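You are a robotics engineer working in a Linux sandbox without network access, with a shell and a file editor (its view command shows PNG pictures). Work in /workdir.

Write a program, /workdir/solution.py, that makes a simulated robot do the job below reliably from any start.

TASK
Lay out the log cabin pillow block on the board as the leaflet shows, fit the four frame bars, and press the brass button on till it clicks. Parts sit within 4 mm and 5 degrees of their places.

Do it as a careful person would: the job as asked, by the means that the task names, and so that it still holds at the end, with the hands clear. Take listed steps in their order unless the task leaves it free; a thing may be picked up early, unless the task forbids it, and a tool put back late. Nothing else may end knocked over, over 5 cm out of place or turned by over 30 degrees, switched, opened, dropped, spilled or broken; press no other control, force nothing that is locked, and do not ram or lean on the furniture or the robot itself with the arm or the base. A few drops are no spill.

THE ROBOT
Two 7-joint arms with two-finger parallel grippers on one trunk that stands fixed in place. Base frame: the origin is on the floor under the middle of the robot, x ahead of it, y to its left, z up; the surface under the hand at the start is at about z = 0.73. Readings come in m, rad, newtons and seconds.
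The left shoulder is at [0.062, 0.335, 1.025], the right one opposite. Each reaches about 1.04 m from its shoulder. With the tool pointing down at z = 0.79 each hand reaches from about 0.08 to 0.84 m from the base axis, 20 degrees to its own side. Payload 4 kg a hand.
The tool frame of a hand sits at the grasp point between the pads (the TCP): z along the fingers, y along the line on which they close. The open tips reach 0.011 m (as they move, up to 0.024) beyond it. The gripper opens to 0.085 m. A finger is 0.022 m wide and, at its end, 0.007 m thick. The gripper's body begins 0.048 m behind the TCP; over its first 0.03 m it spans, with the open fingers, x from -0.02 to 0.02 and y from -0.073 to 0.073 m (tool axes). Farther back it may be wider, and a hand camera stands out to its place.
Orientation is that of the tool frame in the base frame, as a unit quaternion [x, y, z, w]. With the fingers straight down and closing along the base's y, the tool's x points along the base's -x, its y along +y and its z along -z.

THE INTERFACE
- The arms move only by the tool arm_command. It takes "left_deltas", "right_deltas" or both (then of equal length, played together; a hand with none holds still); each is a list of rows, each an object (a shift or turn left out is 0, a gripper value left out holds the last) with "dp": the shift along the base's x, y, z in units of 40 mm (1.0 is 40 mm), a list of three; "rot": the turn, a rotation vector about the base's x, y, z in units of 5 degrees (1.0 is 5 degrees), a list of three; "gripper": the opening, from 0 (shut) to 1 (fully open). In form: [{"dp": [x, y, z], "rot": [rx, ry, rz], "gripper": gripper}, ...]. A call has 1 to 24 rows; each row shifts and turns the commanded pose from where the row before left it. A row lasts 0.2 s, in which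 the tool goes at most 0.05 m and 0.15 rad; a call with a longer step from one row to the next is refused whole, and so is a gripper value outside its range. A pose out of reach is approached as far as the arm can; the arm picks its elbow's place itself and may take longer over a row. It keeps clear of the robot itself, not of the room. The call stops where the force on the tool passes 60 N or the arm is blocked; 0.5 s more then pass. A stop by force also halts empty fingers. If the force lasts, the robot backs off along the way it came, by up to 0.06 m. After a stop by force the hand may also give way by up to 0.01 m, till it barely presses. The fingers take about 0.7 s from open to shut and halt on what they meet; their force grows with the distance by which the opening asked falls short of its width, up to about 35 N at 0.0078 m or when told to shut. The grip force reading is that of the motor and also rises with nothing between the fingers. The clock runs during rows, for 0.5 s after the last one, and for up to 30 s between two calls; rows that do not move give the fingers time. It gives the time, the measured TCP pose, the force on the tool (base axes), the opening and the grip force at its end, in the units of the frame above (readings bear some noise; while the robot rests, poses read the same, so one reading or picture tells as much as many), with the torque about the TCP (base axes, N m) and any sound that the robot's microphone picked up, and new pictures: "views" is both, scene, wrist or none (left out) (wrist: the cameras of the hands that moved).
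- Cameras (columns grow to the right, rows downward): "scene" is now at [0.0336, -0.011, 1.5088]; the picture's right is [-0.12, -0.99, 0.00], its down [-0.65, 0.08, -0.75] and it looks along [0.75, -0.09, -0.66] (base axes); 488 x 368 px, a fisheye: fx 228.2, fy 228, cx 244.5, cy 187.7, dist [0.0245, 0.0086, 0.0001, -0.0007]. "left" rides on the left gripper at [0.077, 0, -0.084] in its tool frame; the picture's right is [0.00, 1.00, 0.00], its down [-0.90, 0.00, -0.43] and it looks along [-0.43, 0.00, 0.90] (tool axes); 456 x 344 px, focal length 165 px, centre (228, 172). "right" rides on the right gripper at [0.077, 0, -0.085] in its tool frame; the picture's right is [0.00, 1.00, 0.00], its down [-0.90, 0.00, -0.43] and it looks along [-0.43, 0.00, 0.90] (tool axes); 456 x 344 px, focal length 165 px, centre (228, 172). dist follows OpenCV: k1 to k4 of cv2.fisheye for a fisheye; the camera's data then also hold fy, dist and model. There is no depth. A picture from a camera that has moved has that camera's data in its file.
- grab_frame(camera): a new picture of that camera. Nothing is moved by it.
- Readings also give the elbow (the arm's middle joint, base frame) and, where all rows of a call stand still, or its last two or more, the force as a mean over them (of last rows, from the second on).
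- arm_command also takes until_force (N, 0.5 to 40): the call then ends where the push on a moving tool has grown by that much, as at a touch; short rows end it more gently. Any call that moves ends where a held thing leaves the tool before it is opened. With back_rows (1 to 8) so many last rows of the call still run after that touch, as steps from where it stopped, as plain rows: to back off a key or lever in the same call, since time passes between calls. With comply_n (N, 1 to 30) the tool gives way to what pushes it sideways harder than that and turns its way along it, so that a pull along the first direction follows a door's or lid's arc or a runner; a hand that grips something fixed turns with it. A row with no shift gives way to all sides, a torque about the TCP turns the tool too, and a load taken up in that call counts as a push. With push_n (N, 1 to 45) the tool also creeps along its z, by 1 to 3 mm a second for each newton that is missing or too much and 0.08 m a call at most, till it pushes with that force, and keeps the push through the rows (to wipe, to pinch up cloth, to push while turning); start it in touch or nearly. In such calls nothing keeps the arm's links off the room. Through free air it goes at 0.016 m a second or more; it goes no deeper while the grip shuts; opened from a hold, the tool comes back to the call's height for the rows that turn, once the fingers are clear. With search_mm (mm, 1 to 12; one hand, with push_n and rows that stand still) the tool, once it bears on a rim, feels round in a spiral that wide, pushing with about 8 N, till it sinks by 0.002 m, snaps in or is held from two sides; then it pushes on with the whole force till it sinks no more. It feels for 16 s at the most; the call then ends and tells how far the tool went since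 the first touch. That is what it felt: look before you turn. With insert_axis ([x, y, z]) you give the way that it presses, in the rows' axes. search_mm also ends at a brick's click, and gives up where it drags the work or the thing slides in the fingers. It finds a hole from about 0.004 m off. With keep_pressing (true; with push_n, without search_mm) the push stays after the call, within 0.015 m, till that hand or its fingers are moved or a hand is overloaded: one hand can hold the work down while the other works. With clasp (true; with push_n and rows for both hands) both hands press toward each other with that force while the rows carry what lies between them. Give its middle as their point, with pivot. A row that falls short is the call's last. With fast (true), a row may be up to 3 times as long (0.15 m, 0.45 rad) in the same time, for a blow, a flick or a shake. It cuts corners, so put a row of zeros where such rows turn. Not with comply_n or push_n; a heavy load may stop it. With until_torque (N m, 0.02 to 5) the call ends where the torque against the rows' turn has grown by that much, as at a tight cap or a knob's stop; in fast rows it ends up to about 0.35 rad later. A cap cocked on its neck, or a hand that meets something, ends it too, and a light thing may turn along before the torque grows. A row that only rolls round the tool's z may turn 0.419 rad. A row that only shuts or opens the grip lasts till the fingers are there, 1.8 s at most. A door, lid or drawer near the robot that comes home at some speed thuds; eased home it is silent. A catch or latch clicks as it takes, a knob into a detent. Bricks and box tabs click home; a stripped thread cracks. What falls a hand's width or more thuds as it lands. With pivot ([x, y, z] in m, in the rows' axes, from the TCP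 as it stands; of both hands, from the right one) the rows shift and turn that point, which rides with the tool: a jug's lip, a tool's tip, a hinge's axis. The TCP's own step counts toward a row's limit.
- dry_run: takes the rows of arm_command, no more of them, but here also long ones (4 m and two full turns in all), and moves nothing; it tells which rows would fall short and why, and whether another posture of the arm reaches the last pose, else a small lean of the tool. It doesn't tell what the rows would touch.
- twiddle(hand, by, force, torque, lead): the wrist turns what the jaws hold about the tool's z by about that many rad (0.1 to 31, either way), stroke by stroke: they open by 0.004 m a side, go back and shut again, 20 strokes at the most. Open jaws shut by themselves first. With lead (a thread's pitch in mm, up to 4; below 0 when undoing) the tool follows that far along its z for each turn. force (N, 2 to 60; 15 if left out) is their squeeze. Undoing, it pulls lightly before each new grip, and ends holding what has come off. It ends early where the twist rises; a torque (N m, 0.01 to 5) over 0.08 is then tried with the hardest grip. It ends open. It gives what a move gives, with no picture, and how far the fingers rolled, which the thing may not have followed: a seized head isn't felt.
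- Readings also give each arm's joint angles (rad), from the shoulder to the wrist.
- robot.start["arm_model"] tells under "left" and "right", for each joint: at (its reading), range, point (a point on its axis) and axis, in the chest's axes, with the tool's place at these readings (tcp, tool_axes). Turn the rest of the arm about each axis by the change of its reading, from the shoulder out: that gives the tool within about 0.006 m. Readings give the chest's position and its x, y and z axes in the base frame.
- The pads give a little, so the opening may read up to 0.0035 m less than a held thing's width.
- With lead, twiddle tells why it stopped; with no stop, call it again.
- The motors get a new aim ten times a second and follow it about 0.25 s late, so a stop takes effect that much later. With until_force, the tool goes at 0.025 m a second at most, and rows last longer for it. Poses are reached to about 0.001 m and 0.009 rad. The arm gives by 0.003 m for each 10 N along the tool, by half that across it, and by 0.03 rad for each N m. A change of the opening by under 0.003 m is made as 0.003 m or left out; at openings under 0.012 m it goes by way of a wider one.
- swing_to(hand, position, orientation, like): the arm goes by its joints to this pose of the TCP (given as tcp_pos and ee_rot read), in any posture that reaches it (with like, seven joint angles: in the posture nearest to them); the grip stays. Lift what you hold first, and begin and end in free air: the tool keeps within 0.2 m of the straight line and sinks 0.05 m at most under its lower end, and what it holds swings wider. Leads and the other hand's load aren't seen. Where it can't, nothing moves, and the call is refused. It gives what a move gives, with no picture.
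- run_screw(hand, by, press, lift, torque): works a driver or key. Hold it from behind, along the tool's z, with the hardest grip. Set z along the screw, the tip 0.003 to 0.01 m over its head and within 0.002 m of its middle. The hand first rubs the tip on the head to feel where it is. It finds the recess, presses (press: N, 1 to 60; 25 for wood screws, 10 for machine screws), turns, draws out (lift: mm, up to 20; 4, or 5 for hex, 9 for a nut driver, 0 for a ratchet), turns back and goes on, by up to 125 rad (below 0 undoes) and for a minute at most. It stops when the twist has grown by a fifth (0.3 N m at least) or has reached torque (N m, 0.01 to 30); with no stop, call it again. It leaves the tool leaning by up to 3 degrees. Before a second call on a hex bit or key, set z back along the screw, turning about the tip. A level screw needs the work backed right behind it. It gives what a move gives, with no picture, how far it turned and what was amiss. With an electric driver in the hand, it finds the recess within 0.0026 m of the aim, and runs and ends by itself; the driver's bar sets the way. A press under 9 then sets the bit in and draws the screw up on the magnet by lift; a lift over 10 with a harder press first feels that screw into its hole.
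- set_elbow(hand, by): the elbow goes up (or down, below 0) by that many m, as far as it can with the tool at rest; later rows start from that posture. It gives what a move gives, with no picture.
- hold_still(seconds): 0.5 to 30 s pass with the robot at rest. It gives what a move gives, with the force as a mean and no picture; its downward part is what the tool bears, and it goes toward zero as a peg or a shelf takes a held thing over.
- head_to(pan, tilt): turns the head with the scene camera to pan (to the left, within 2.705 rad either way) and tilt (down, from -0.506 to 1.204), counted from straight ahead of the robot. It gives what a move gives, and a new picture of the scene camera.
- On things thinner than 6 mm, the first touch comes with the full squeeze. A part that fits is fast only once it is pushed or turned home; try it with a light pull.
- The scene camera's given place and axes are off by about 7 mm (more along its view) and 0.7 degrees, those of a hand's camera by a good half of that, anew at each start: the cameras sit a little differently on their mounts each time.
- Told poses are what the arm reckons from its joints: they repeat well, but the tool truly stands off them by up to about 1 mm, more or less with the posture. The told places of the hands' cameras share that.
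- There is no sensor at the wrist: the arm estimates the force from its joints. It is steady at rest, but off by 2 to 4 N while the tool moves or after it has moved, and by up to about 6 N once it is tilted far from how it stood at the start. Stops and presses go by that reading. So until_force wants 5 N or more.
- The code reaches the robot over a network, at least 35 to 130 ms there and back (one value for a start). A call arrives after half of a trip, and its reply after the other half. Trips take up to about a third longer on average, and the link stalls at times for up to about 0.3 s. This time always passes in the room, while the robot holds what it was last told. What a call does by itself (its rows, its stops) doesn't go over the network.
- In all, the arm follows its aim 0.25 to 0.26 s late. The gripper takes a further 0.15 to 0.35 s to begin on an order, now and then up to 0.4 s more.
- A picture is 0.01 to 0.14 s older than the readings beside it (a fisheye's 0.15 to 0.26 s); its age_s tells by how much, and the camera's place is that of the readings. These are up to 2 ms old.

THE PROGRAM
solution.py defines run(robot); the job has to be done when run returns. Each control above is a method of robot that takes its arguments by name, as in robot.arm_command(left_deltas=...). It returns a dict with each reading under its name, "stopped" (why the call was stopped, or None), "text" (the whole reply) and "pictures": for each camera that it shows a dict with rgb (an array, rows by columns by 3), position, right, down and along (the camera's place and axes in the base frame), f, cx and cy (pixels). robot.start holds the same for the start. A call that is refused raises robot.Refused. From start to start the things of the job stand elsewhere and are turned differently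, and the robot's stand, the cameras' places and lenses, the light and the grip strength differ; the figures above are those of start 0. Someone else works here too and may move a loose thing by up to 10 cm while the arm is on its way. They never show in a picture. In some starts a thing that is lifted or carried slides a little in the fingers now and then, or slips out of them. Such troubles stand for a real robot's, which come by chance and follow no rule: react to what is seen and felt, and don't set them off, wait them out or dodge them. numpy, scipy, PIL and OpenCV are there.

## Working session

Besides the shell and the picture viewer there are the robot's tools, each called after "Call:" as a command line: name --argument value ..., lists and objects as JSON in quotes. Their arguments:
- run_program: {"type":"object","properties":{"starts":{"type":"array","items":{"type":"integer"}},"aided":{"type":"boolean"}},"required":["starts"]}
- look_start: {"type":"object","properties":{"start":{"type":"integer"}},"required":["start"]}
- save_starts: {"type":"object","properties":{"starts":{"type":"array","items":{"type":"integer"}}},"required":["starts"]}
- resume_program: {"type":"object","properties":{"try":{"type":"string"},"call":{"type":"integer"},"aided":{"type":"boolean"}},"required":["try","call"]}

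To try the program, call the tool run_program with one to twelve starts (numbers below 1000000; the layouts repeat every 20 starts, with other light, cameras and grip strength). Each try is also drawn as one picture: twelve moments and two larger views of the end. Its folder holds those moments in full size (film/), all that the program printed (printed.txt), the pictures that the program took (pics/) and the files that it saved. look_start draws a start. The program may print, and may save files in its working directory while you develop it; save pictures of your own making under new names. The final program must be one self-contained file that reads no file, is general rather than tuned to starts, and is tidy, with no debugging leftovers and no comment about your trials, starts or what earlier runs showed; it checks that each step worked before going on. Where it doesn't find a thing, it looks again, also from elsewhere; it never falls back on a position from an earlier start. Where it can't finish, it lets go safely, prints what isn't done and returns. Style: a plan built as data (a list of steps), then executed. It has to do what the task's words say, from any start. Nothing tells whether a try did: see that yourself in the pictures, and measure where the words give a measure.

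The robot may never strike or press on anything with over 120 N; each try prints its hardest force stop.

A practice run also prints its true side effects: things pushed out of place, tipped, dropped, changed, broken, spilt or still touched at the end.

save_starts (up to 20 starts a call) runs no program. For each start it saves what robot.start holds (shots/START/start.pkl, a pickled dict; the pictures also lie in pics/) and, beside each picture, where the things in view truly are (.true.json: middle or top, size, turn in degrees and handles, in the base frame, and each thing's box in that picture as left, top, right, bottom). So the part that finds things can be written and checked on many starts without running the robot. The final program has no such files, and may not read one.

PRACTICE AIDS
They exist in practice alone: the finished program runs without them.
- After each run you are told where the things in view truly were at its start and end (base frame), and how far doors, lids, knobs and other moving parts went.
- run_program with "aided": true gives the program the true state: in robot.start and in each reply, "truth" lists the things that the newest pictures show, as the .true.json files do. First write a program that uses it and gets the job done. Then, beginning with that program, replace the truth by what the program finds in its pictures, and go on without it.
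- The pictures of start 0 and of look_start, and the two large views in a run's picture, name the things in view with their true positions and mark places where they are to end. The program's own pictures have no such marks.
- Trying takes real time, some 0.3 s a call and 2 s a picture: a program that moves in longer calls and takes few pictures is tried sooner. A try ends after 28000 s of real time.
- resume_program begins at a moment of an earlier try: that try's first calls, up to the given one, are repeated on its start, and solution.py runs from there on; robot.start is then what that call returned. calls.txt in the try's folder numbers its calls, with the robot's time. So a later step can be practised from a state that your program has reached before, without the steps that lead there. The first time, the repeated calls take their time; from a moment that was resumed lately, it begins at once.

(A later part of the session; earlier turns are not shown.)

```bash
cd /workdir; cat src/80_job.py; cat dev/log.py; cat dev/ds.py dev/lib.py dev/build.sh
```

```text
# ---------------------------------------------------------------------------- the job

ATTEMPTS = 7
SNUG = 1.3 * MM                 # a strip farther than this from its place is pushed home


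def offset_from(place, part, pose):
    """The part's pose in the frame of its place, turned as little as its symmetry allows."""
    offset = inverse(place) @ pose
    return offset @ turn(z=wrapped(heading(offset), spins_of(part)[1]) - heading(offset))


def outward_frame(step, board):
    """The step's place, with y pointing away from the middle of the board."""
    yaw = 90 * round(np.degrees(np.arctan2(step.y, step.x)) / 90) - 90
    return place_of(step, board, yaw - step.turn)


class Job:
    def __init__(self, robot):
        self.robot = robot
        self.hands = [Hand(robot, "left"), Hand(robot, "right")]
        self.hand = self.hands[0]       # the hand at work; the other one is parked
        self.grip = None                # set while it holds a part
        self.surveys = {}               # each hand's picture of its tray
        self.laid = {}                  # for each finished step, its part's pose in the board's frame

    # ------------------------------------------------------------------------ getting ready

    def prepare(self):
        board = board_in_head_picture(self.robot.start["pictures"]["scene"])
        for hand in self.hands[::-1]:
            hand.board = board
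            hand.unwind()
            hand.raise_elbow()
            hand.go(self.parking_place(hand))
        for self.hand in self.hands:
            self.measure_board()
            self.park()

    def measure_board(self):
        """Calibrates the hand's camera on the board, and feels how high the board lies."""
        hand, shots, out = self.hand, [], self.hand.outward
        for x, y, z, yaw in ((0, 0, 0.21, -90), (-0.06, 0.05, 0.14, -90), (0, 0.07, 0.16, 0), (-0.03, -0.06, 0.12, 0),
                             (-0.06, 0, 0.14, 90)):
            hand.go(hand.within_reach(tool_at(*hand.board[:3, 3] + [x, out * y, z], out * yaw) @ shift(-0.03)), look=True)
            shots.append(hand.shot)
            if len(shots) == 1:
                board = fit_board(hand.shot, hand.board, (), (24, 12, 6, 3, 2), 30)
                hand.board = flat(*board[:2, 3], hand.board[2, 3], heading(board))
        hand.board = calibrate(hand, shots, hand.board)
        spot = carry(hand.board, [-0.04, out * 0.04, 0])
        above = tips_at(tool_at(*spot, 0), spot[2] + 8 * MM, 0.0)
        hand.go(0.0, raised(above, 0.05), above)
        if hand.move(raised(above, -16 * MM), step=2 * MM, until_force=8):
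            raise Trouble("the board can't be felt")
        hand.board[2, 3] = lowest_tip(hand.pose, 0.0)
        hand.go(raised(above, 0.05))
        hand.board = calibrate(hand, shots, hand.board)

    # ------------------------------------------------------------------------ getting about

    def parking_place(self, hand):
        return hand.within_reach(tool_at(*hand.board[:3, 3] + [0, hand.outward * 0.33, 0.26], -90 * hand.outward))

    def park(self):
        """Moves the hand out of the other's way, to where it overlooks its tray."""
        self.travel(self.parking_place(self.hand), FULL_OPENING, look=True)
        self.surveys[self.hand] = self.hand.shot

    def use(self, hand):
        if hand is not self.hand and distance(self.hand.aim, self.parking_place(self.hand)) > 0.05:
            self.park()
        self.hand = hand

    def travel(self, goal, *then, **options):
        """Goes to the goal. A long way runs in front of the leaflet, which stands behind the board."""
        hand = self.hand
        far = distance(hand.aim, goal) > 0.1 or abs(heading(hand.aim) - heading(goal)) > 20
        line = hand.board[0, 3] + 0.04 if far else np.inf
        height = max(hand.aim[2, 3], goal[2, 3])
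        corners = [shift(min(0.0, line - pose[0, 3]), 0, height - pose[2, 3]) @ pose for pose in (hand.aim, goal)]
        way = [hand.within_reach(blend_tool(*corners, share)) for share in np.linspace(0, 1, 9)]
        hand.go(way + [goal], *then, **options)

    def rise(self):
        """Lifts the fingers straight up, clear of all parts."""
        hand = self.hand
        hand.go(raised(hand.aim, max(0.0, hand.board[2, 3] + 0.05 - lowest_tip(hand.aim, hand.opening))), step=0.02)

    # ------------------------------------------------------------------------ keeping track of things

    def follow_board(self):
        """Takes the loose board's pose from the latest picture. Returns whether that shows it."""
        hand = self.hand
        board = fit_board(hand.shot, hand.board, [(step.part, place) for step, place in self.laid.items()])
        self.note("board", np.eye(4) if board is None else inverse(hand.board) @ board)
        if board is not None:
            hand.board = flat(*board[:2, 3], hand.board[2, 3], heading(board))
        return board is not None

    def ruled_out(self, part):
        """A test for points where this part is not to be sought: on the leaflet, or on a laid part of like colour."""
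        board = self.hand.board
        alike = (part.colour, "yellow") if part is BUTTON else (part.colour,)

        def test(points):
            x, y = np.moveaxis(points[..., :2] - board[:2, 3], -1, 0)
            out = (x > 0.17) & (y > -0.19) & (y < 0.26)
            for step, place in self.laid.items():
                if step.part.colour in alike:
                    out |= covers(step.part, board @ place, points, 3 * MM)
            return out

        return test

    def seek(self, shot, step, middle, half):
        """Places in the picture where the step's part may lie, the likeliest and nearest to its place first."""
        found = []
        for level in (-2 * MM, 17 * MM):
            height = shot.hand.board[2, 3] + level + step.part.size[2] / 2 - 3 * MM
            found += sightings(shot, step.part, [*middle[:2], height], half, self.ruled_out(step.part))
            if found and found[0][0] > 0.8:
                break
        return found

    def guesses(self, step, last_seen):
        """Yields places where the part may lie, looking farther afield for as long as more are asked for."""
        def best_of(shots, least):
            found = [seen for shot in shots for seen in self.seek(shot, step, shot.tool[:3, 3], 0.3) if seen[0] > least]
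            place = place_of(step, self.hand.board)
            return [pose for score, pose in sorted(found, key=lambda seen: 0.5 * distance(seen[1], place) - seen[0])][:2]

        if last_seen is not None:
            yield last_seen
        yield from best_of(self.surveys.values(), 0.45 if step.part is BUTTON else 0.7)
        for hand in sorted(self.hands, key=lambda hand: hand is not self.hand):
            for x, y, z, yaw in ((0, 0.33, 0.26, -90), (0, 0.1, 0.22, -90), (-0.1, 0.3, 0.22, 0), (0.08, 0.38, 0.26, 0)):
                self.use(hand)
                out = hand.outward
                self.travel(hand.within_reach(tool_at(*hand.board[:3, 3] + [x, out * y, z], out * yaw)), FULL_OPENING, look=True)
                yield from best_of([hand.shot], 0.4)

    def inspect(self, step, guess, yaw):
        """Looks closely at a place. Returns the pose of the step's part there or nearby, or None."""
        hand, part = self.hand, step.part
        for _ in range(3):
            self.travel(view_of(hand, part, guess, yaw), part.size[1] + 2 * FINGER_ROOM, look=True)
            ruled_out = self.ruled_out(part)
            pose = None if ruled_out(guess[:3, 3]) else fit_part([hand.shot], part, guess, LOOSE)
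            self.note("view", pose)
            if pose is not None:
                return pose
            found = sorted(self.seek(hand.shot, step, guess[:3, 3], 0.2), key=lambda seen: distance(seen[1], guess) - seen[0])
            if not found:
                return None
            moved, guess = distance(found[0][1], guess), found[0][1]
            self.note("moved", guess)
        return None

    def at_rest(self, shots, part, pose):
        """The measured pose, laid flat on the table, a tray or the board if that is where the part lies."""
        board = self.hand.board
        levels = [0.0] if covers(BOARD, board, pose[:3, 3]) else [-BOARD_THICK, TRAY_FLOOR - BOARD_THICK]
        heights = board[2, 3] + np.array(levels) + part.size[2] / 2
        height = heights[np.abs(heights - pose[2, 3]).argmin()]
        if abs(height - pose[2, 3]) > 4 * MM or abs(pose[2, 0]) * part.size[0] > 9 * MM:
            return pose
        lying = fit_part(shots, part, flat(*pose[:2, 3], height, heading(pose)), LYING, (4, 2, 1.5))
        return pose if lying is None else lying

    def locate(self, step, last_seen):
        """Finds the step's part and measures it, with the hand that is to take it."""
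        for guess in self.guesses(step, last_seen):
            try:
                grip = choose_grip(self.hands, step, guess)
            except Trouble:
                continue
            self.use(grip.hand)
            pose = self.inspect(step, guess, heading(grip.tool))
            if pose is not None:
                return pose
        raise Trouble(f"the {step.part.name} is nowhere to be seen")

    # ------------------------------------------------------------------------ picking up and carrying

    def pick(self, step, pose):
        hand, part = self.hand, step.part
        shots = [hand.shot]
        crowding = crowding_in(hand.shot, part, pose)
        grip = choose_grip([hand], step, self.at_rest(shots, part, pose), crowding)
        self.travel(raised(grip.tool, 0.04), look=True)
        shots.append(hand.shot)
        if fit_part(shots[1:], part, pose, LOOSE) is None:
            self.note("gone", None)
            raise Trouble(f"the {part.name} has been moved")
        pose = fit_part(shots, part, pose, LOOSE)
        self.note("loose", pose)
        if pose is None:
            raise Trouble(f"the {part.name} has been moved")
        pose = self.at_rest(shots, part, pose)
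        self.note("hover", pose)
        self.grip = grip = choose_grip([hand], step, pose, lambda tool: crowding(tool) + abs(heading(tool) - heading(hand.aim)))
        self.travel(raised(grip.tool, 18 * MM))
        hand.move(grip.tool, step=4 * MM, until_force=9)
        if hand.pose[2, 3] > grip.tool[2, 3] + 3.5 * MM:
            self.note("blocked", inverse(grip.tool) @ hand.pose)
            raise Trouble(f"the fingers met something beside the {part.name}")
        hand.go(0.0)
        self.note("shut", inverse(grip.tool) @ hand.pose)
        if not self.holds(part):
            raise Trouble(f"the fingers missed the {part.name}")
        slide = carry(inverse(hand.pose @ grip.held), pose[:3, 3])
        grip.held = grip.held @ shift(slide[0], 0, slide[2])
        lift = max(hand.board[2, 3] + CARRY_HEIGHT - (pose[2, 3] - part.size[2] / 2), 12 * MM)
        upright = flat(*pose[:3, 3], heading(grip.tool @ grip.held)) @ inverse(grip.held)
        hand.go([raised(grip.tool, lift / 2), hand.within_reach(raised(upright, lift))], step=0.02)

    def holds(self, part):
        return abs(self.hand.opening - part.size[1]) < 3.5 * MM and self.hand.read("grip_force") > 10

    def tool_for(self, step, height, aside=(0, 0)):
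        """The tool's pose that has the held part this high over its place, and this far aside in the board's frame."""
        return place_of(step, self.hand.board @ shift(*aside, height), self.grip.spin) @ inverse(self.grip.held)

    def bring(self, step, aside=(0, 0)):
        """Carries the part over its place, and looks there how it and the board lie."""
        hand, grip, part = self.hand, self.grip, step.part
        self.travel(self.tool_for(step, CARRY_HEIGHT, aside), look=True)
        if not self.holds(part):
            raise Trouble(f"the {part.name} has slipped out")
        self.follow_board()
        expected = hand.shot.tool @ grip.held
        pose = fit_part([hand.shot], part, expected, IN_HAND)
        self.note("held", None if pose is None else inverse(expected) @ pose)
        if pose is not None and (part.holes or distance(pose, expected) > 3 * MM):
            grip.held = inverse(hand.shot.tool) @ pose

    def release(self):
        self.hand.go(min(self.hand.opening + 8 * MM, FULL_OPENING))
        self.grip = None
        self.rise()

    def let_go(self):
        """Frees the hand after trouble. A part still held is set down where it came from."""
        hand = self.hand
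        if self.grip is not None and hand.opening > 10 * MM and hand.read("grip_force") > 10:
            self.rise()
            self.travel(raised(self.grip.tool, 0.04))
            hand.move(self.grip.tool, step=4 * MM, until_force=8)
            self.release()
        self.grip = None
        self.rise()

    # ------------------------------------------------------------------------ putting parts in place

    def lowest_clear(self, step):
        """How high over its place the held part is when the finger tips just clear the block."""
        tips = lowest_tip(self.tool_for(step, 0.0), step.part.size[1])
        return max(0.5 * MM, self.hand.board[2, 3] + BLOCK_HEIGHT + 1.5 * MM - tips)

    def lower_onto_pins(self, step, start, end):
        """Lines the held part up just over its pins, and lowers it gently. Returns how high it has come to be."""
        hand = self.hand
        hand.go(self.tool_for(step, start))
        hand.settle(self.tool_for(step, start))
        hand.move(raised(hand.aim, end - start), step=2 * MM, until_force=9)
        self.note("low", inverse(self.tool_for(step, end) @ self.grip.held) @ hand.pose @ self.grip.held)
        return hand.pose[2, 3] - self.tool_for(step, 0.0)[2, 3]

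    def thread(self, step):
        self.bring(step)
        if self.lower_onto_pins(step, POST_HEIGHT + 2.5 * MM, 0.5 * MM) > 12 * MM:
            raise Trouble("the patch doesn't go onto the post")
        self.release()

    def lay(self, step):
        """Lowers the strip a little outside its place, moves it in against the block and lets it sink there."""
        hand = self.hand
        aside = 4 * MM * outward_frame(step, np.eye(4))[:2, 1]
        self.bring(step, aside)
        height = self.lowest_clear(step)
        hand.go(self.tool_for(step, BLOCK_HEIGHT + 4 * MM, aside))
        hand.move(self.tool_for(step, height, aside), self.tool_for(step, height), step=3 * MM, until_force=10)
        self.note("low", inverse(self.tool_for(step, height) @ self.grip.held) @ hand.pose @ self.grip.held)
        if not self.holds(step.part) or hand.pose[2, 3] > self.tool_for(step, height + 3 * MM)[2, 3]:
            raise Trouble(f"the {step.part.name} doesn't go down beside the block")
        self.release()

    def fit(self, step):
        """Lowers the bar clear of its neighbours to just over the dowels, then onto them."""
        aside = 2 * MM * np.sign([step.x, step.y])
        self.bring(step, aside)
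        over = DOWEL_HEIGHT + 2 * MM
        self.hand.go(self.tool_for(step, over + 5 * MM, aside), self.tool_for(step, over, aside))
        if self.lower_onto_pins(step, over, self.lowest_clear(step)) > DOWEL_HEIGHT - 2 * MM:
            raise Trouble("the bar doesn't go onto its dowels")
        self.release()

    def press(self, step):
        self.bring(step)
        if self.lower_onto_pins(step, POST_HEIGHT + 2.5 * MM, BLOCK_HEIGHT + MM) > POST_HEIGHT - 2.5 * MM:
            raise Trouble("the button doesn't go onto the post")
        self.release()

    # ------------------------------------------------------------------------ checking and correcting

    def fingertips_at(self, point, yaw, toward=(0, 0, 0)):
        """A pose in reach for the shut fingers, with their tips at this point, or just behind it to push `toward`."""
        hand = self.hand
        yaw = min((wrapped(yaw + spin) for spin in (0, 180)), key=lambda way: abs(way - heading(hand.aim)) + 500 * (abs(way) > WRIST_YAW))
        tips = list(product((-FINGER_HALF_WIDTH, FINGER_HALF_WIDTH), (-FINGER_THICK, FINGER_THICK),
                            (tip_reach(0.0) - 10 * MM, tip_reach(0.0))))
        for lean in (0, -8, 8, -16, 16, -24, 24):
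            tool = tips_at(tool_at(*point, yaw, lean) @ shift(z=-tip_reach(0.0)), point[2], 0.0)
            tool = shift(*np.multiply(toward, -((carry(tool, tips) - point) @ toward).max())) @ tool
            if hand.reaches(tool) and hand.reaches(raised(tool, 0.04)):
                return tool
        raise Trouble("the fingers can't reach there")

    def push(self, frame, point, toward, length):
        """Pushes with the shut fingers at a point of a strip's side, given in the frame of its place."""
        toward = frame[:3, :3] @ toward
        touch = self.fingertips_at(carry(frame, [*point, -4 * MM]), heading(frame), toward)
        start = shift(*-4 * MM * toward) @ touch
        self.travel(raised(start, 0.04), 0.0)
        self.hand.go(raised(start, 18 * MM))
        if self.hand.move(start, step=4 * MM, until_force=8):
            self.hand.move(shift(*length * toward) @ touch, step=2 * MM, until_force=10)
            self.hand.go(shift(*-2 * MM * toward) @ self.hand.aim)
        self.rise()

    def push_home(self, step, offset):
        """One push that brings a strip nearer to its place: at its end, or at its outer side."""
        frame, (length, width, _) = outward_frame(step, self.hand.board), step.part.size
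        along, out, skew = offset[0, 3], offset[1, 3], offset[1, 0]
        if abs(along) > SNUG:
            end = np.sign(along)
            dowels = carry(inverse(frame), carry(self.hand.board, DOWELS))[:, :2]
            spots = [np.array([end * length / 2 + along, out + end * skew * length / 2 + side * MM]) for side in (0, -6, 6, -11, 11)]
            spots = [spot for spot in spots if (np.abs(dowels - spot - [end * 11 * MM, 0]) > [20 * MM, 11.5 * MM]).any(1).all()]
            self.push(frame, spots[0], [-end, 0, 0], abs(along))
        else:
            at = np.sign(skew) * min(length / 4, 45 * MM) if abs(skew) * length > SNUG else 0.0
            self.push(frame, (at, width / 2 + out + at * skew), [0, -1, 0], out + at * skew + 0.3 * MM)

    def press_down(self, point, yaw, forces):
        """Presses on a part's top with the shut fingers, harder and harder until it clicks. Returns the tips' height."""
        hand = self.hand
        tool = self.fingertips_at(point, yaw)
        self.travel(raised(tool, 0.03), 0.0)
        hand.go(raised(tool, 10 * MM))
        hand.move(raised(tool, -6 * MM), step=2 * MM, until_force=6)
        for force in forces:
            if self.clicked():
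                break
            hand.command([{}] * 10, push_n=force)
        height = lowest_tip(hand.pose, 0.0)
        self.note("press", shift(z=height - hand.board[2, 3]))
        self.rise()
        return height

    def clicked(self):
        return any(word in sound for sound in self.hand.heard for word in ("snap", "click"))

    def seat(self, step, pose):
        """Checks a part that lies at its place, and helps it home. Returns its pose, and whether it is home now."""
        hand, part = self.hand, step.part
        for _ in range(5):
            self.follow_board()
            pose = self.at_rest([hand.shot], part, pose)
            frame = outward_frame(step, hand.board) if part.kind == "strip" else place_of(step, hand.board)
            offset = offset_from(frame, part, pose)
            self.note("seat", offset)
            (along, out, up), skew = offset[:3, 3], abs(offset[1, 0]) * part.size[0] / 2
            up += abs(offset[2, 0]) * part.size[0] / 2
            if part.kind == "strip":
                if up > 3 * MM or abs(along) > 20 * MM or abs(out) + skew > 14 * MM:
                    break
                if abs(along) < SNUG and out + skew < SNUG:
                    return pose, True
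                self.push_home(step, offset)
            elif np.hypot(along, out) > 3 * MM or part is not BUTTON and abs(heading(offset)) > 3:
                break
            elif part is BUTTON:
                self.press_down(carry(frame, [0, 0, BLOCK_HEIGHT + part.size[2] / 2]), heading(hand.aim), (12, 20, 28, 36, 45))
                return pose, self.clicked()
            elif up < 3 * MM:
                return pose, True
            else:
                for x, _ in part.holes:
                    self.press_down(carry(pose, [x or 16 * MM, 0, part.size[2] / 2]), heading(pose), (15,))
            pose = self.inspect(step, pose, heading(hand.aim))
            if pose is None:
                break
        return pose, False

    def note(self, *what):
        pass

    def do(self, step):
        """Carries out one step of the plan, again and again until its part is seen to be home."""
        self.step = step
        last_seen = None
        for hand in self.hands:
            hand.heard.clear()
        for _ in range(ATTEMPTS):
            try:
                pose = last_seen = self.locate(step, last_seen)
                home = False
                if distance(pose, place_of(step, self.hand.board)) < 0.03:
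                    pose, home = self.seat(step, pose)
                if not home and pose is not None:
                    self.pick(step, pose)
                    getattr(self, step.action)(step)
                    last_seen = raised(place_of(step, self.hand.board), BLOCK_HEIGHT * (step.part is BUTTON))
                    pose = self.inspect(step, last_seen, heading(self.hand.aim))
                    if pose is not None:
                        pose, home = self.seat(step, pose)
                if home:
                    self.laid[step] = inverse(self.hand.board) @ pose
                    self.park()
                    return
                last_seen = pose
            except (Trouble, self.robot.Refused) as trouble:
                print(f"{step.part.name}: {trouble}")
                self.note("TROUBLE " + str(trouble), None)
                if self.grip is not None and not self.holds(step.part):
                    last_seen = self.hand.pose @ self.grip.held
                    last_seen = flat(*last_seen[:2, 3], self.hand.board[2, 3] + 6 * MM, heading(last_seen))
                self.let_go()
        raise Trouble(f"the {step.part.name} won't go into its place")


def run(robot):
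    job = Job(robot)
    job.prepare()
    for step in PLAN:
        job.do(step)


import pickle, traceback, time
LOG, LINES, SEEN = [], [], {}
def _note(self, tag, pose):
    hand = self.hand
    k = PLAN.index(self.step) if hasattr(self, 'step') else -1
    if pose is None: txt = 'None'
    elif abs(pose[0, 3]) < 0.15: txt = f"{(pose[:3, 3] * 1000).round(1).tolist()} {turn_between(np.eye(4), pose).round(1).tolist()}"
    else: txt = f"{(pose[:3, 3] * 1000).round(1).tolist()} yaw {heading(pose):.1f} pitch {np.degrees(np.arcsin(pose[2, 0])):.1f}"
    fresh = hand.shot is not None and hand.side in hand.reply.get('pictures', {})
    extra = getattr(hand.shot, 'stats', '') if fresh else (hand.reply.get('stopped'), hand.read('ft_force'), hand.opening, hand.heard)
    LINES.append(f"{k:2d} {hand.side[0]} t{hand.reply.get('clock', 0):.0f} c{CALLS[0]} {tag:6s} {txt} {extra}".replace('np.float64', '').replace('array', '') + (f" #{SEEN.get(id(hand.shot), len(LOG))}" if fresh else ''))
    if fresh and id(hand.shot) not in SEEN:
        SEEN[id(hand.shot)] = len(LOG); KEEP.append(hand.shot)
        LOG.append(dict(k=k, tag=tag, side=hand.side, pic=hand.reply['pictures'][hand.side], tcp=hand.read('tcp_pos'), opening=hand.opening, board=hand.board,
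                        mount=hand.mount, white=hand.white, truth=hand.reply.get('truth'), laid={PLAN.index(s): p for s, p in self.laid.items()},
                        held=self.grip.held if self.grip else None))
    if fresh: LOG[SEEN[id(hand.shot)]]['pose'] = getattr(hand.shot, 'fitted', None)
KEEP, CALLS = [], [0]
Job.note = _note
_run = run
class Counted:
    def __init__(self, robot): self.r = robot; self.start = robot.start; self.Refused = robot.Refused
    def __getattr__(self, name):
        def call(**k):
            CALLS[0] += 1
            r = getattr(self.r, name)(**k)
            if r.get('heard') or (r.get('stopped') and 'until_force' not in k): LINES.append(f"   c{CALLS[0]} HEARD {r.get('heard')} STOP {r.get('stopped')}")
            return r
        return call
def run(robot):
    try:
        _run(Counted(robot))
    except BaseException:
        print(traceback.format_exc()[-900:])
    open('notes.txt', 'w').write('\n'.join(LINES))
    pickle.dump(dict(log=LOG, start=robot.start), open('data.pkl', 'wb'))
from sol import *
import lib,pickle
class R: pass
def mk(h,l):
    tcp=l['tcp'] if 'tcp' in l else (camera_pose(l['pic'])@inverse(h.told_mount))[:3,3]
    h.reply={h.side+'_grip_width':l['opening'],h.side+'_tcp_pos':tcp,'pictures':{h.side:l['pic']}}
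    return Shot(h)
def load(name='set1.pkl'):
    S=pickle.load(open(name,'rb'));out=[]
    for k,D in sorted(S.items()):
        r=R();r.start=D['start']
        for side in ('left','right'):
            h=Hand(r,side);c=D['cal'][side];h.mount=c['mount'];h.white=c['white'];h.board=c['board']
            for l in D['log']:
                if l['side']==side:
                    s=mk(h,l);s.tag=l['tag'];s.start=k;s.thing=l.get('thing');s.truth=D['truth'];out.append(s)
    return out
PARTS=[s.part for s in PLAN[:13]]+[BAR,BAR]
def truth_pose(t): return flat(*t['centre'],t['yaw'])
def draw(s,part,P,k=4,box=None,reach=1.5):
    e=part_edges(s,part,P,reach)
    im=cv2.resize(s.rgb.astype(np.uint8),None,fx=k,fy=k,interpolation=cv2.INTER_CUBIC)
    m=s.project(carry(P,e.points))
    for a,b,f in zip(m,e.pixels,e.found):
        cv2.circle(im,tuple(((a+.5)*k-.5).round().astype(int)),1,(255,0,255),-1)
        if f: cv2.circle(im,tuple(((b+.5)*k-.5).round().astype(int)),1,(0,255,0),-1)
    if len(m)==0: return im[:10,:10]
    lo=np.maximum(m.min(0)-10,0).astype(int)*k;hi=(m.max(0)+10).astype(int)*k
    return im[lo[1]:hi[1],lo[0]:hi[0]]
def row(ims):
    h=max(i.shape[0] for i in ims)
    return np.hstack([np.pad(i,((0,h-i.shape[0]),(0,4),(0,0))) for i in ims])
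def run_shots(d):
    D=pickle.load(open(f'/workdir/runs/{d}/data.pkl','rb'));r=R();r.start=D['start'];out=[]
    for l in D['log']:
        h=Hand(r,l['side']);h.mount=l['mount'];h.white=l['white'];h.board=l['board']
        s=mk(h,l);s.tag=l['tag'];s.k=l['k'];s.part=PLAN[s.k].part;s.pose=l['pose'];s.truth=l.get('truth');out.append(s)
    return out
import pickle,cv2,numpy as np,json
def proj(p,P):
    d=np.asarray(P,float)-p['position']
    z=d@p['along']
    return np.stack([p['cx']+p['f']*(d@p['right'])/z,p['cy']+p['f']*(d@p['down'])/z],-1)
def ortho(p,x0,x1,y0,y1,z,res):
    xs=np.arange(x1,x0,-res);ys=np.arange(y1,y0,-res)
    X,Y=np.meshgrid(xs,ys,indexing='ij')
    uv=proj(p,np.stack([X,Y,np.full_like(X,z)],-1)).astype(np.float32)-0.5
    return cv2.remap(p['rgb'],uv[...,0],uv[...,1],cv2.INTER_CUBIC)
def save(name,rgb): cv2.imwrite('/workdir/dev/'+name+'.png',np.ascontiguousarray(rgb[:,:,::-1]))
def grid(ims,n):
    h=max(i.shape[0] for i in ims);w=max(i.shape[1] for i in ims)
    ims=[np.pad(i,((0,h-i.shape[0]),(0,w-i.shape[1]),(0,0))) for i in ims]
    while len(ims)%n: ims.append(np.zeros_like(ims[0]))
    return np.vstack([np.hstack(ims[k:k+n]) for k in range(0,len(ims),n)])
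#!/bin/bash
cd /workdir; cat "$@" > solution.py; python3 -c "import ast;ast.parse(open('solution.py').read())"
```

```bash
cd /workdir/runs/012_start2; ls . film | head -40; grep -n "" notes.txt | cut -c1-170 | grep -E "TROUBLE|blocked|HEARD|^[0-9]+:1[3-7] " | head -90
```

```text
.:
calls.txt
data.pkl
film
film.png
notes.txt
pics
printed.txt
solution.py

film:
00_0s.png
01_34s.png
02_78s.png
03_121s.png
04_186s.png
05_261s.png
06_365s.png
07_509s.png
08_700s.png
09_818s.png
10_960s.png
11_1111s.png
36: 2 r t168 c70 blocked [4.0, -0.2, -5.9] [0.1, -0.2, 0.7] ("stopped in row 6 (right hand): the force on the tool changed by as much as was asked; the commanded pose now
37: 2 r t168 c70 TROUBLE the fingers met something beside the long yellow strip None ("stopped in row 6 (right hand): the force on the tool changed by as much as was aske
121: 7 l t422 c201 blocked [3.7, -0.1, -7.3] [-0.6, 0.2, 0.3] ("stopped in row 6 (left hand): the force on the tool changed by as much as was asked; the commanded pose no
122: 7 l t422 c201 TROUBLE the fingers met something beside the short blue strip None ("stopped in row 6 (left hand): the force on the tool changed by as much as was aske
182:13 l t586 c284 view   [669.6, 350.9, 743.4] yaw 90.1 pitch 0.2 (([1., 1., 1., 1.]), 0.97) #69
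183:13 l t587 c285 loose  [669.6, 351.0, 745.0] yaw 90.1 pitch 0.1 (([1., 1., 1., 1.]), 0.97) #70
184:13 l t587 c285 hover  [669.6, 351.1, 745.6] yaw 90.0 pitch -0.0 (([1., 1., 1., 1.]), 0.97) #70
185:13 l t591 c288 shut   [0.7, -0.5, 0.4] [0.4, -0.1, 0.2] (None, [-0.3, -0.4, 1.3], 0.0199, [])
186:13 l t595 c290 board  [-0.1, -0.2, -0.0] [0.0, -0.0, 0.4] ((0.46), (153.0)) #71
187:13 l t595 c290 held   [0.4, -0.1, 0.3] [0.0, 0.3, 0.1] (([1., 1.]), 0.97) #71
188:13 l t602 c296 low    [0.1, 0.1, -0.2] [0.0, -0.2, 0.0] (None, [-1.2, -0.5, 1.0], 0.0199, [])
189:13 l t605 c299 view   [656.9, 65.9, 750.5] yaw 87.7 pitch 0.5 (([1. , 1. , 1. , 0.9]), 0.96) #72
190:13 l t605 c299 board  [-0.3, 0.2, 0.0] [0.0, -0.0, -0.4] ((0.61), (303.0)) #72
191:13 l t605 c299 seat   [0.3, 0.3, 0.0] [0.0, -0.0, -0.0] (([1., 1., 1., 1.]), 0.96) #72
192:14 r t614 c301 view   [670.8, -247.9, 743.1] yaw 90.4 pitch -6.9 (([1. , 1. , 1. , 0.9]), 0.94) #73
193:14 r t616 c302 loose  [670.5, -249.4, 745.1] yaw 90.3 pitch -1.0 (([1. , 1. , 0.5, 1. ]), 0.97) #74
194:14 r t616 c302 hover  [670.3, -249.7, 746.0] yaw 90.3 pitch -0.0 (([1. , 1. , 0.6, 1. ]), 0.97) #74
195:14 r t620 c305 shut   [0.6, -1.1, 0.7] [-0.2, 0.2, -0.5] (None, [0.2, 1.2, 1.4], 0.0199, [])
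196:14 r t625 c307 board  [0.8, 0.7, 0.0] [0.0, 0.0, -0.5] ((0.55), (204.0)) #75
197:14 r t625 c307 held   [-0.1, 0.1, 1.2] [-0.0, -0.3, 0.0] (([1. , 0.6, 1. ]), 0.8) #75
198:14 r t629 c311 low    [-0.1, -0.1, -0.2] [0.1, -0.3, 0.4] (None, [1.6, 1.0, 0.9], 0.0199, [])
199:14 r t633 c314 view   [547.8, -51.7, 757.8] yaw -2.0 pitch 5.5 (([0.6, 0.6, 1. , 0.5]), 0.88) #76
200:14 r t633 c314 board  [-1.0, -0.5, 0.0] [0.0, 0.0, 0.5] ((0.66), (377.0)) #76
201:14 r t633 c314 seat   [-2.0, 1.2, 6.8] [-0.0, -5.5, 0.1] ((0.66), (377.0)) #76
202:14 r t641 c318 press  [0.0, 0.0, 17.9] [0.0, 0.0, 0.0] (None, [-1.3, 0.1, 13.9], 0.0, [])
203:14 r t650 c323 press  [0.0, 0.0, 17.8] [0.0, 0.0, 0.0] (None, [-4.4, -1.4, 15.1], 0.0, [])
204:14 r t653 c325 view   [548.9, -52.1, 756.3] yaw -2.2 pitch 3.9 (([1. , 0.4, 1. , 0.7]), 0.87) #77
205:14 r t653 c325 board  [0.1, -0.1, 0.0] [-0.0, 0.0, 0.0] ((0.65), (370.0)) #77
206:14 r t653 c325 seat   [-1.0, 1.0, 5.3] [-0.0, -3.9, -0.1] ((0.65), (370.0)) #77
207:14 r t661 c329 press  [0.0, 0.0, 17.9] [0.0, 0.0, 0.0] (None, [-2.3, -1.8, 15.0], 0.0, [])
208:14 r t670 c334 press  [0.0, 0.0, 18.0] [0.0, 0.0, 0.0] (None, [-4.8, -1.2, 15.9], 0.0, [])
209:14 r t673 c336 view   [548.5, -51.7, 757.5] yaw -2.0 pitch 5.1 (([1. , 0.5, 1. , 0.6]), 0.87) #78
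210:14 r t673 c336 board  [0.3, 0.2, 0.0] [-0.0, 0.0, -0.0] ((0.65), (362.0)) #78
211:14 r t673 c336 seat   [-1.7, 1.1, 6.4] [-0.0, -5.1, 0.2] ((0.65), (362.0)) #78
212:14 r t681 c340 press  [0.0, 0.0, 17.9] [0.0, 0.0, 0.0] (None, [-2.7, -1.2, 15.3], 0.0, [])
213:14 r t690 c345 press  [0.0, 0.0, 18.0] [0.0, 0.0, 0.0] (None, [-4.6, -1.0, 15.4], 0.0, [])
214:14 r t693 c347 view   [548.9, -51.6, 761.3] yaw -2.0 pitch 6.6 (([1. , 0.7, 1. , 0.7]), 0.9) #79
215:14 r t693 c347 board  [-0.0, -0.2, 0.0] [-0.0, 0.0, 0.1] ((0.64), (362.0)) #79
216:14 r t693 c347 seat   [-1.4, 1.4, 10.3] [-0.1, -6.6, 0.0] ((0.64), (362.0)) #79
217:14 r t700 c351 press  [0.0, 0.0, 18.1] [0.0, 0.0, 0.0] (None, [-2.8, -0.9, 15.2], 0.0, [])
218:14 r t709 c356 press  [0.0, 0.0, 17.9] [0.0, 0.0, 0.0] (None, [-5.1, -1.3, 15.0], 0.0, [])
219:14 r t712 c358 view   [550.0, -51.4, 759.1] yaw -2.0 pitch 5.2 (([1. , 0.7, 1. , 0.7]), 0.9) #80
220:14 r t712 c358 board  [0.2, 0.3, 0.0] [0.0, 0.0, -0.0] ((0.65), (382.0)) #80
221:14 r t712 c358 seat   [-0.5, 1.3, 8.1] [0.0, -5.2, 0.1] ((0.65), (382.0)) #80
222:14 r t720 c362 press  [0.0, 0.0, 17.8] [0.0, 0.0, 0.0] (None, [-3.7, -0.6, 14.6], 0.0, [])
223:14 r t729 c367 press  [0.0, 0.0, 18.0] [0.0, 0.0, 0.0] (None, [-4.3, -1.0, 14.7], 0.0, [])
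224:14 r t732 c369 view   [549.7, -51.1, 759.9] yaw -2.0 pitch 6.1 (([1. , 0.6, 1. , 0.6]), 0.9) #81
225:14 r t734 c370 view   [549.8, -51.5, 758.2] yaw -2.0 pitch 4.8 (([1. , 0.4, 1. , 0.8]), 0.89) #82
226:14 r t734 c370 board  [0.1, 0.3, 0.0] [-0.0, 0.0, 0.1] ((0.62), (365.0)) #82
227:14 r t734 c370 seat   [-0.9, 0.9, 7.1] [-0.1, -4.8, -0.0] ((0.62), (365.0)) #82
228:14 r t741 c374 press  [0.0, 0.0, 17.8] [0.0, 0.0, 0.0] (None, [-2.0, 0.6, 14.5], 0.0, [])
229:14 r t750 c379 press  [0.0, 0.0, 17.8] [0.0, 0.0, 0.0] (None, [-4.2, -1.0, 15.2], 0.0, [])
230:14 r t754 c381 view   [550.4, -51.8, 756.0] yaw -2.3 pitch 3.4 (([1. , 0.5, 1. , 0.8]), 0.9) #83
231:14 r t754 c381 board  [-0.0, -0.1, 0.0] [0.0, 0.0, -0.0] ((0.64), (366.0)) #83
232:14 r t754 c381 seat   [-0.3, 0.7, 4.9] [-0.0, -3.4, -0.3] ((0.64), (366.0)) #83
233:14 r t761 c385 press  [0.0, 0.0, 17.7] [0.0, 0.0, 0.0] (None, [-2.4, -1.2, 14.8], 0.0, [])
234:14 r t770 c390 press  [0.0, 0.0, 17.9] [0.0, 0.0, 0.0] (None, [-5.0, -0.9, 14.2], 0.0, [])
235:14 r t774 c392 view   [549.8, -51.2, 759.5] yaw -1.8 pitch 5.9 (([1. , 0.7, 1. , 0.6]), 0.9) #84
236:14 r t774 c392 board  [0.3, 0.2, 0.0] [-0.0, 0.0, 0.0] ((0.68), (380.0)) #84
237:14 r t774 c392 seat   [-1.2, 1.0, 8.4] [-0.1, -5.9, 0.2] ((0.68), (380.0)) #84
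238:14 r t781 c396 press  [0.0, 0.0, 17.9] [0.0, 0.0, 0.0] (None, [-1.6, -1.4, 13.0], 0.0, [])
239:14 r t790 c401 press  [0.0, 0.0, 17.8] [0.0, 0.0, 0.0] (None, [-2.3, 0.1, 15.0], 0.0, [])
240:14 r t793 c403 view   [549.7, -51.2, 758.1] yaw -2.1 pitch 5.1 (([1. , 0.4, 1. , 0.8]), 0.89) #85
241:14 r t793 c403 board  [-0.1, -0.2, 0.0] [0.0, 0.0, 0.0] ((0.67), (390.0)) #85
242:14 r t793 c403 seat   [-1.2, 1.2, 7.1] [0.0, -5.1, -0.1] ((0.67), (390.0)) #85
243:14 r t801 c407 press  [0.0, 0.0, 17.8] [0.0, 0.0, 0.0] (None, [-2.9, -1.3, 15.0], 0.0, [])
244:14 r t810 c412 press  [0.0, 0.0, 17.8] [0.0, 0.0, 0.0] (None, [-3.6, -1.3, 14.9], 0.0, [])
245:14 r t813 c414 view   [549.6, -51.3, 760.3] yaw -2.1 pitch 6.5 (([1. , 0.6, 1. , 0.6]), 0.9) #86
246:14 r t813 c414 board  [0.2, 0.1, 0.0] [0.0, 0.0, 0.0] ((0.67), (377.0)) #86
247:14 r t813 c414 seat   [-1.5, 1.1, 9.3] [0.0, -6.5, -0.1] ((0.67), (377.0)) #86
248:14 r t821 c418 press  [0.0, 0.0, 17.8] [0.0, 0.0, 0.0] (None, [-3.1, -1.8, 15.1], 0.0, [])
249:14 r t830 c423 press  [0.0, 0.0, 17.8] [0.0, 0.0, 0.0] (None, [-5.5, -1.8, 15.0], 0.0, [])
250:14 r t833 c425 view   [550.3, -51.2, 755.4] yaw -2.0 pitch 3.5 (([1. , 0.4, 1. , 0.7]), 0.9) #87
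251:14 r t834 c426 loose  [551.3, -51.7, 751.4] yaw -2.3 pitch 0.6 (([1. , 0.4, 1. , 0.9]), 0.9) #88
252:14 r t834 c426 hover  [551.7, -51.9, 751.0] yaw -2.3 pitch 0.0 (([1. , 0.4, 1. , 0.9]), 0.9) #88
253:14 r t837 c428 blocked [-0.2, -0.4, -5.7] [-0.0, -0.2, 0.4] ("stopped in row 5 (right hand): the force on the tool changed by as much as was asked; the commanded pose
254:14 r t837 c428 TROUBLE the fingers met something beside the frame bar None ("stopped in row 5 (right hand): the force on the tool changed by as much as was asked; the
255:14 r t839 c430 view   [550.6, -50.3, 757.7] yaw -1.3 pitch 4.8 (([0.9, 0.6, 1. , 0.3]), 0.87) #89
256:14 r t839 c430 board  [0.3, 0.3, 0.0] [0.0, 0.0, 0.0] ((0.61), (326.0)) #89
257:14 r t839 c430 seat   [-0.9, 1.9, 6.7] [-0.1, -4.8, 0.7] ((0.61), (326.0)) #89
258:14 r t847 c434 press  [0.0, 0.0, 17.9] [0.0, 0.0, 0.0] (None, [-2.1, -0.8, 14.3], 0.0, [])
259:14 r t856 c439 press  [0.0, 0.0, 17.8] [0.0, 0.0, 0.0] (None, [-3.9, -1.8, 14.6], 0.0, [])
260:14 r t860 c441 view   [551.7, -52.1, 751.0] yaw -2.2 pitch 0.1 (([0.6, 0.6, 1. , 0.8]), 0.89) #90
261:14 r t860 c441 board  [0.1, 0.0, 0.0] [0.0, 0.0, 0.0] ((0.64), (354.0)) #90
262:14 r t860 c441 seat   [0.2, 0.0, -0.0] [-0.0, -0.0, -0.3] (([0.6, 0.7, 1. , 0.9]), 0.89) #90
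263:15 l t870 c443 view   [617.5, 350.5, 743.6] yaw 90.1 pitch 0.8 (([1., 1., 1., 1.]), 0.99) #91
264:15 l t871 c444 loose  [617.6, 350.7, 745.0] yaw 90.0 pitch 0.1 (([1., 1., 1., 1.]), 0.99) #92
265:15 l t871 c444 hover  [617.6, 350.8, 745.6] yaw 90.0 pitch -0.0 (([1., 1., 1., 1.]), 0.99) #92
266:15 l t875 c447 shut   [-0.0, 0.1, 0.6] [-0.1, 0.1, 0.0] (None, [-1.2, -0.2, 3.9], 0.0199, [])
267:15 l t879 c449 board  [1.7, 0.8, 0.0] [0.0, -0.0, -0.3] ((0.55), (175.0)) #93
```

```bash
cd /workdir/runs/012_start3; cut -c1-170 notes.txt | grep -E "TROUBLE|blocked|HEARD|^ 7 " | head -50
```

```text
 7 r t299 c142 view   [465.9, -311.5, 743.7] yaw 90.1 pitch -5.9 (([1., 1., 1., 1.]), 1.0) #32
 7 r t301 c143 loose  [466.0, -312.4, 744.6] yaw 90.1 pitch -1.0 (([1. , 1. , 1. , 0.9]), 1.0) #33
 7 r t301 c143 hover  [466.1, -312.6, 745.2] yaw 90.0 pitch -0.0 (([1. , 1. , 1. , 0.8]), 1.0) #33
 7 r t305 c146 shut   [-0.3, 0.4, 1.1] [-0.2, 0.0, 0.1] (None, [0.0, 0.1, 0.9], 0.0257, [])
 7 r t310 c148 board  [0.7, -0.1, 0.0] [-0.0, 0.0, 0.0] ((0.78), (155.0)) #34
 7 r t310 c148 held   [0.9, 0.1, -0.3] [-0.0, 1.7, 0.2] (([1., 1., 1., 1.]), 0.97) #34
 7 r t313 c150 low    [1.3, -0.5, -1.0] [0.2, -0.0, 0.0] (None, [1.1, 0.1, 0.4], 0.0257, [])
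 7 r t317 c153 view   [416.1, 120.5, 747.4] yaw 1.4 pitch -5.2 (([1., 1., 1., 1.]), 1.0) #35
 7 r t317 c153 board  [-0.7, -0.0, 0.0] [0.0, -0.0, -0.1] ((0.84), (241.0)) #35
 7 r t317 c153 seat   [3.0, -0.0, -2.8] [0.0, 5.2, 0.4] ((0.84), (241.0)) #35
 7 r t328 c160 view   [414.5, 120.4, 747.3] yaw 1.4 pitch -6.0 (([1. , 1. , 1. , 0.9]), 1.0) #36
 7 r t328 c160 board  [-0.1, -0.1, 0.0] [-0.0, -0.0, -0.0] ((0.83), (227.0)) #36
 7 r t328 c160 seat   [1.4, -0.1, -2.8] [-0.0, 6.0, 0.5] ((0.83), (227.0)) #36
 7 l t340 c162 view   [415.0, 120.3, 747.1] yaw 1.6 pitch -7.9 (([1., 1., 1., 1.]), 1.0) #37
 7 l t340 c162 board  [0.2, -0.1, 0.0] [0.0, -0.0, -0.0] ((0.82), (221.0)) #37
 7 l t340 c162 seat   [1.7, 0.1, -3.0] [-0.0, 7.9, 0.5] ((0.82), (221.0)) #37
 7 l t342 c163 loose  [414.0, 120.2, 749.0] yaw 1.2 pitch -2.1 (([1., 1., 1., 1.]), 1.0) #38
 7 l t342 c163 hover  [413.7, 120.2, 750.1] yaw 1.3 pitch -0.0 (([1. , 0.9, 1. , 1. ]), 1.0) #38
 7 l t345 c165 blocked [-1.3, 1.9, -7.2] [-0.3, 0.5, 0.3] ("stopped in row 6 (left hand): the force on the tool changed by as much as was asked; the commanded pose now li
 7 l t345 c165 TROUBLE the fingers met something beside the short blue strip None ("stopped in row 6 (left hand): the force on the tool changed by as much as was asked; t
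 7 l t347 c167 view   [414.5, 120.4, 748.5] yaw 1.4 pitch -4.6 (([1. , 1. , 1. , 0.9]), 0.99) #39
 7 l t347 c167 board  [0.2, 0.1, 0.0] [0.0, -0.0, -0.0] ((0.86), (243.0)) #39
 7 l t347 c167 seat   [1.0, 0.1, -1.5] [-0.0, 4.6, 0.4] ((0.86), (243.0)) #39
 7 l t348 c168 loose  [414.1, 120.2, 749.3] yaw 1.3 pitch -1.8 (([1., 1., 1., 1.]), 0.99) #40
 7 l t348 c168 hover  [413.9, 120.2, 750.1] yaw 1.4 pitch -0.0 (([1., 1., 1., 1.]), 0.99) #40
 7 l t351 c170 blocked [-0.5, -0.1, -7.2] [-0.1, 0.0, -0.2] ("stopped in row 6 (left hand): the force on the tool changed by as much as was asked; the commanded pose now 
 7 l t351 c170 TROUBLE the fingers met something beside the short blue strip None ("stopped in row 6 (left hand): the force on the tool changed by as much as was asked; t
 7 l t354 c172 view   [415.0, 120.5, 747.6] yaw 1.5 pitch -7.3 (([1. , 1. , 1. , 0.9]), 1.0) #41
 7 l t354 c172 board  [-0.1, 0.1, 0.0] [0.0, -0.0, -0.0] ((0.86), (232.0)) #41
 7 l t354 c172 seat   [1.7, 0.0, -2.5] [-0.0, 7.3, 0.5] ((0.86), (232.0)) #41
 7 l t355 c173 loose  [414.0, 120.5, 749.9] yaw 1.2 pitch -0.8 (([1., 1., 1., 1.]), 1.0) #42
 7 l t355 c173 hover  [413.8, 120.4, 750.1] yaw 1.3 pitch -0.0 (([1. , 1. , 1. , 0.9]), 1.0) #42
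 7 l t358 c175 blocked [-0.2, -0.4, -7.3] [0.1, 0.0, -0.2] ("stopped in row 6 (left hand): the force on the tool changed by as much as was asked; the commanded pose now l
 7 l t358 c175 TROUBLE the fingers met something beside the short blue strip None ("stopped in row 6 (left hand): the force on the tool changed by as much as was asked; t
 7 l t361 c177 view   [414.8, 120.3, 747.2] yaw 1.5 pitch -6.1 (([1. , 1. , 1. , 0.7]), 1.0) #43
 7 l t361 c177 board  [0.1, -0.1, 0.0] [-0.0, -0.0, 0.0] ((0.84), (224.0)) #43
 7 l t361 c177 seat   [1.3, -0.0, -2.9] [0.0, 6.1, 0.5] ((0.84), (224.0)) #43
 7 l t363 c178 loose  [414.2, 120.3, 748.3] yaw 1.3 pitch -2.2 (([1. , 1. , 1. , 0.9]), 1.0) #44
 7 l t363 c178 hover  [414.1, 120.3, 750.1] yaw 1.3 pitch -0.0 (([1. , 1. , 1. , 0.9]), 1.0) #44
 7 l t365 c180 blocked [0.0, 0.5, -7.3] [0.1, 0.0, 0.3] ("stopped in row 6 (left hand): the force on the tool changed by as much as was asked; the commanded pose now lies
 7 l t365 c180 TROUBLE the fingers met something beside the short blue strip None ("stopped in row 6 (left hand): the force on the tool changed by as much as was asked; t
 7 l t368 c182 view   [414.9, 120.2, 748.2] yaw 1.4 pitch -5.1 (([1. , 1. , 1. , 0.9]), 1.0) #45
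 7 l t368 c182 board  [-0.0, -0.4, 0.0] [-0.0, -0.0, -0.0] ((0.84), (225.0)) #45
 7 l t368 c182 seat   [1.4, 0.2, -1.9] [-0.0, 5.1, 0.4] ((0.84), (225.0)) #45
 7 l t369 c183 loose  [414.3, 120.2, 750.3] yaw 1.2 pitch -1.2 (([1. , 1. , 1. , 0.9]), 1.0) #46
 7 l t369 c183 hover  [414.1, 120.1, 750.1] yaw 1.3 pitch -0.0 (([1. , 1. , 1. , 0.9]), 1.0) #46
 7 l t372 c185 blocked [0.4, -0.4, -7.3] [0.1, -0.1, -0.2] ("stopped in row 6 (left hand): the force on the tool changed by as much as was asked; the commanded pose now l
 7 l t372 c185 TROUBLE the fingers met something beside the short blue strip None ("stopped in row 6 (left hand): the force on the tool changed by as much as was asked; t
 7 l t374 c187 view   [414.7, 120.4, 747.2] yaw 1.3 pitch -6.1 (([1., 1., 1., 1.]), 1.0) #47
 7 l t374 c187 board  [-0.2, 0.4, 0.0] [0.0, -0.0, 0.0] ((0.83), (221.0)) #47
```

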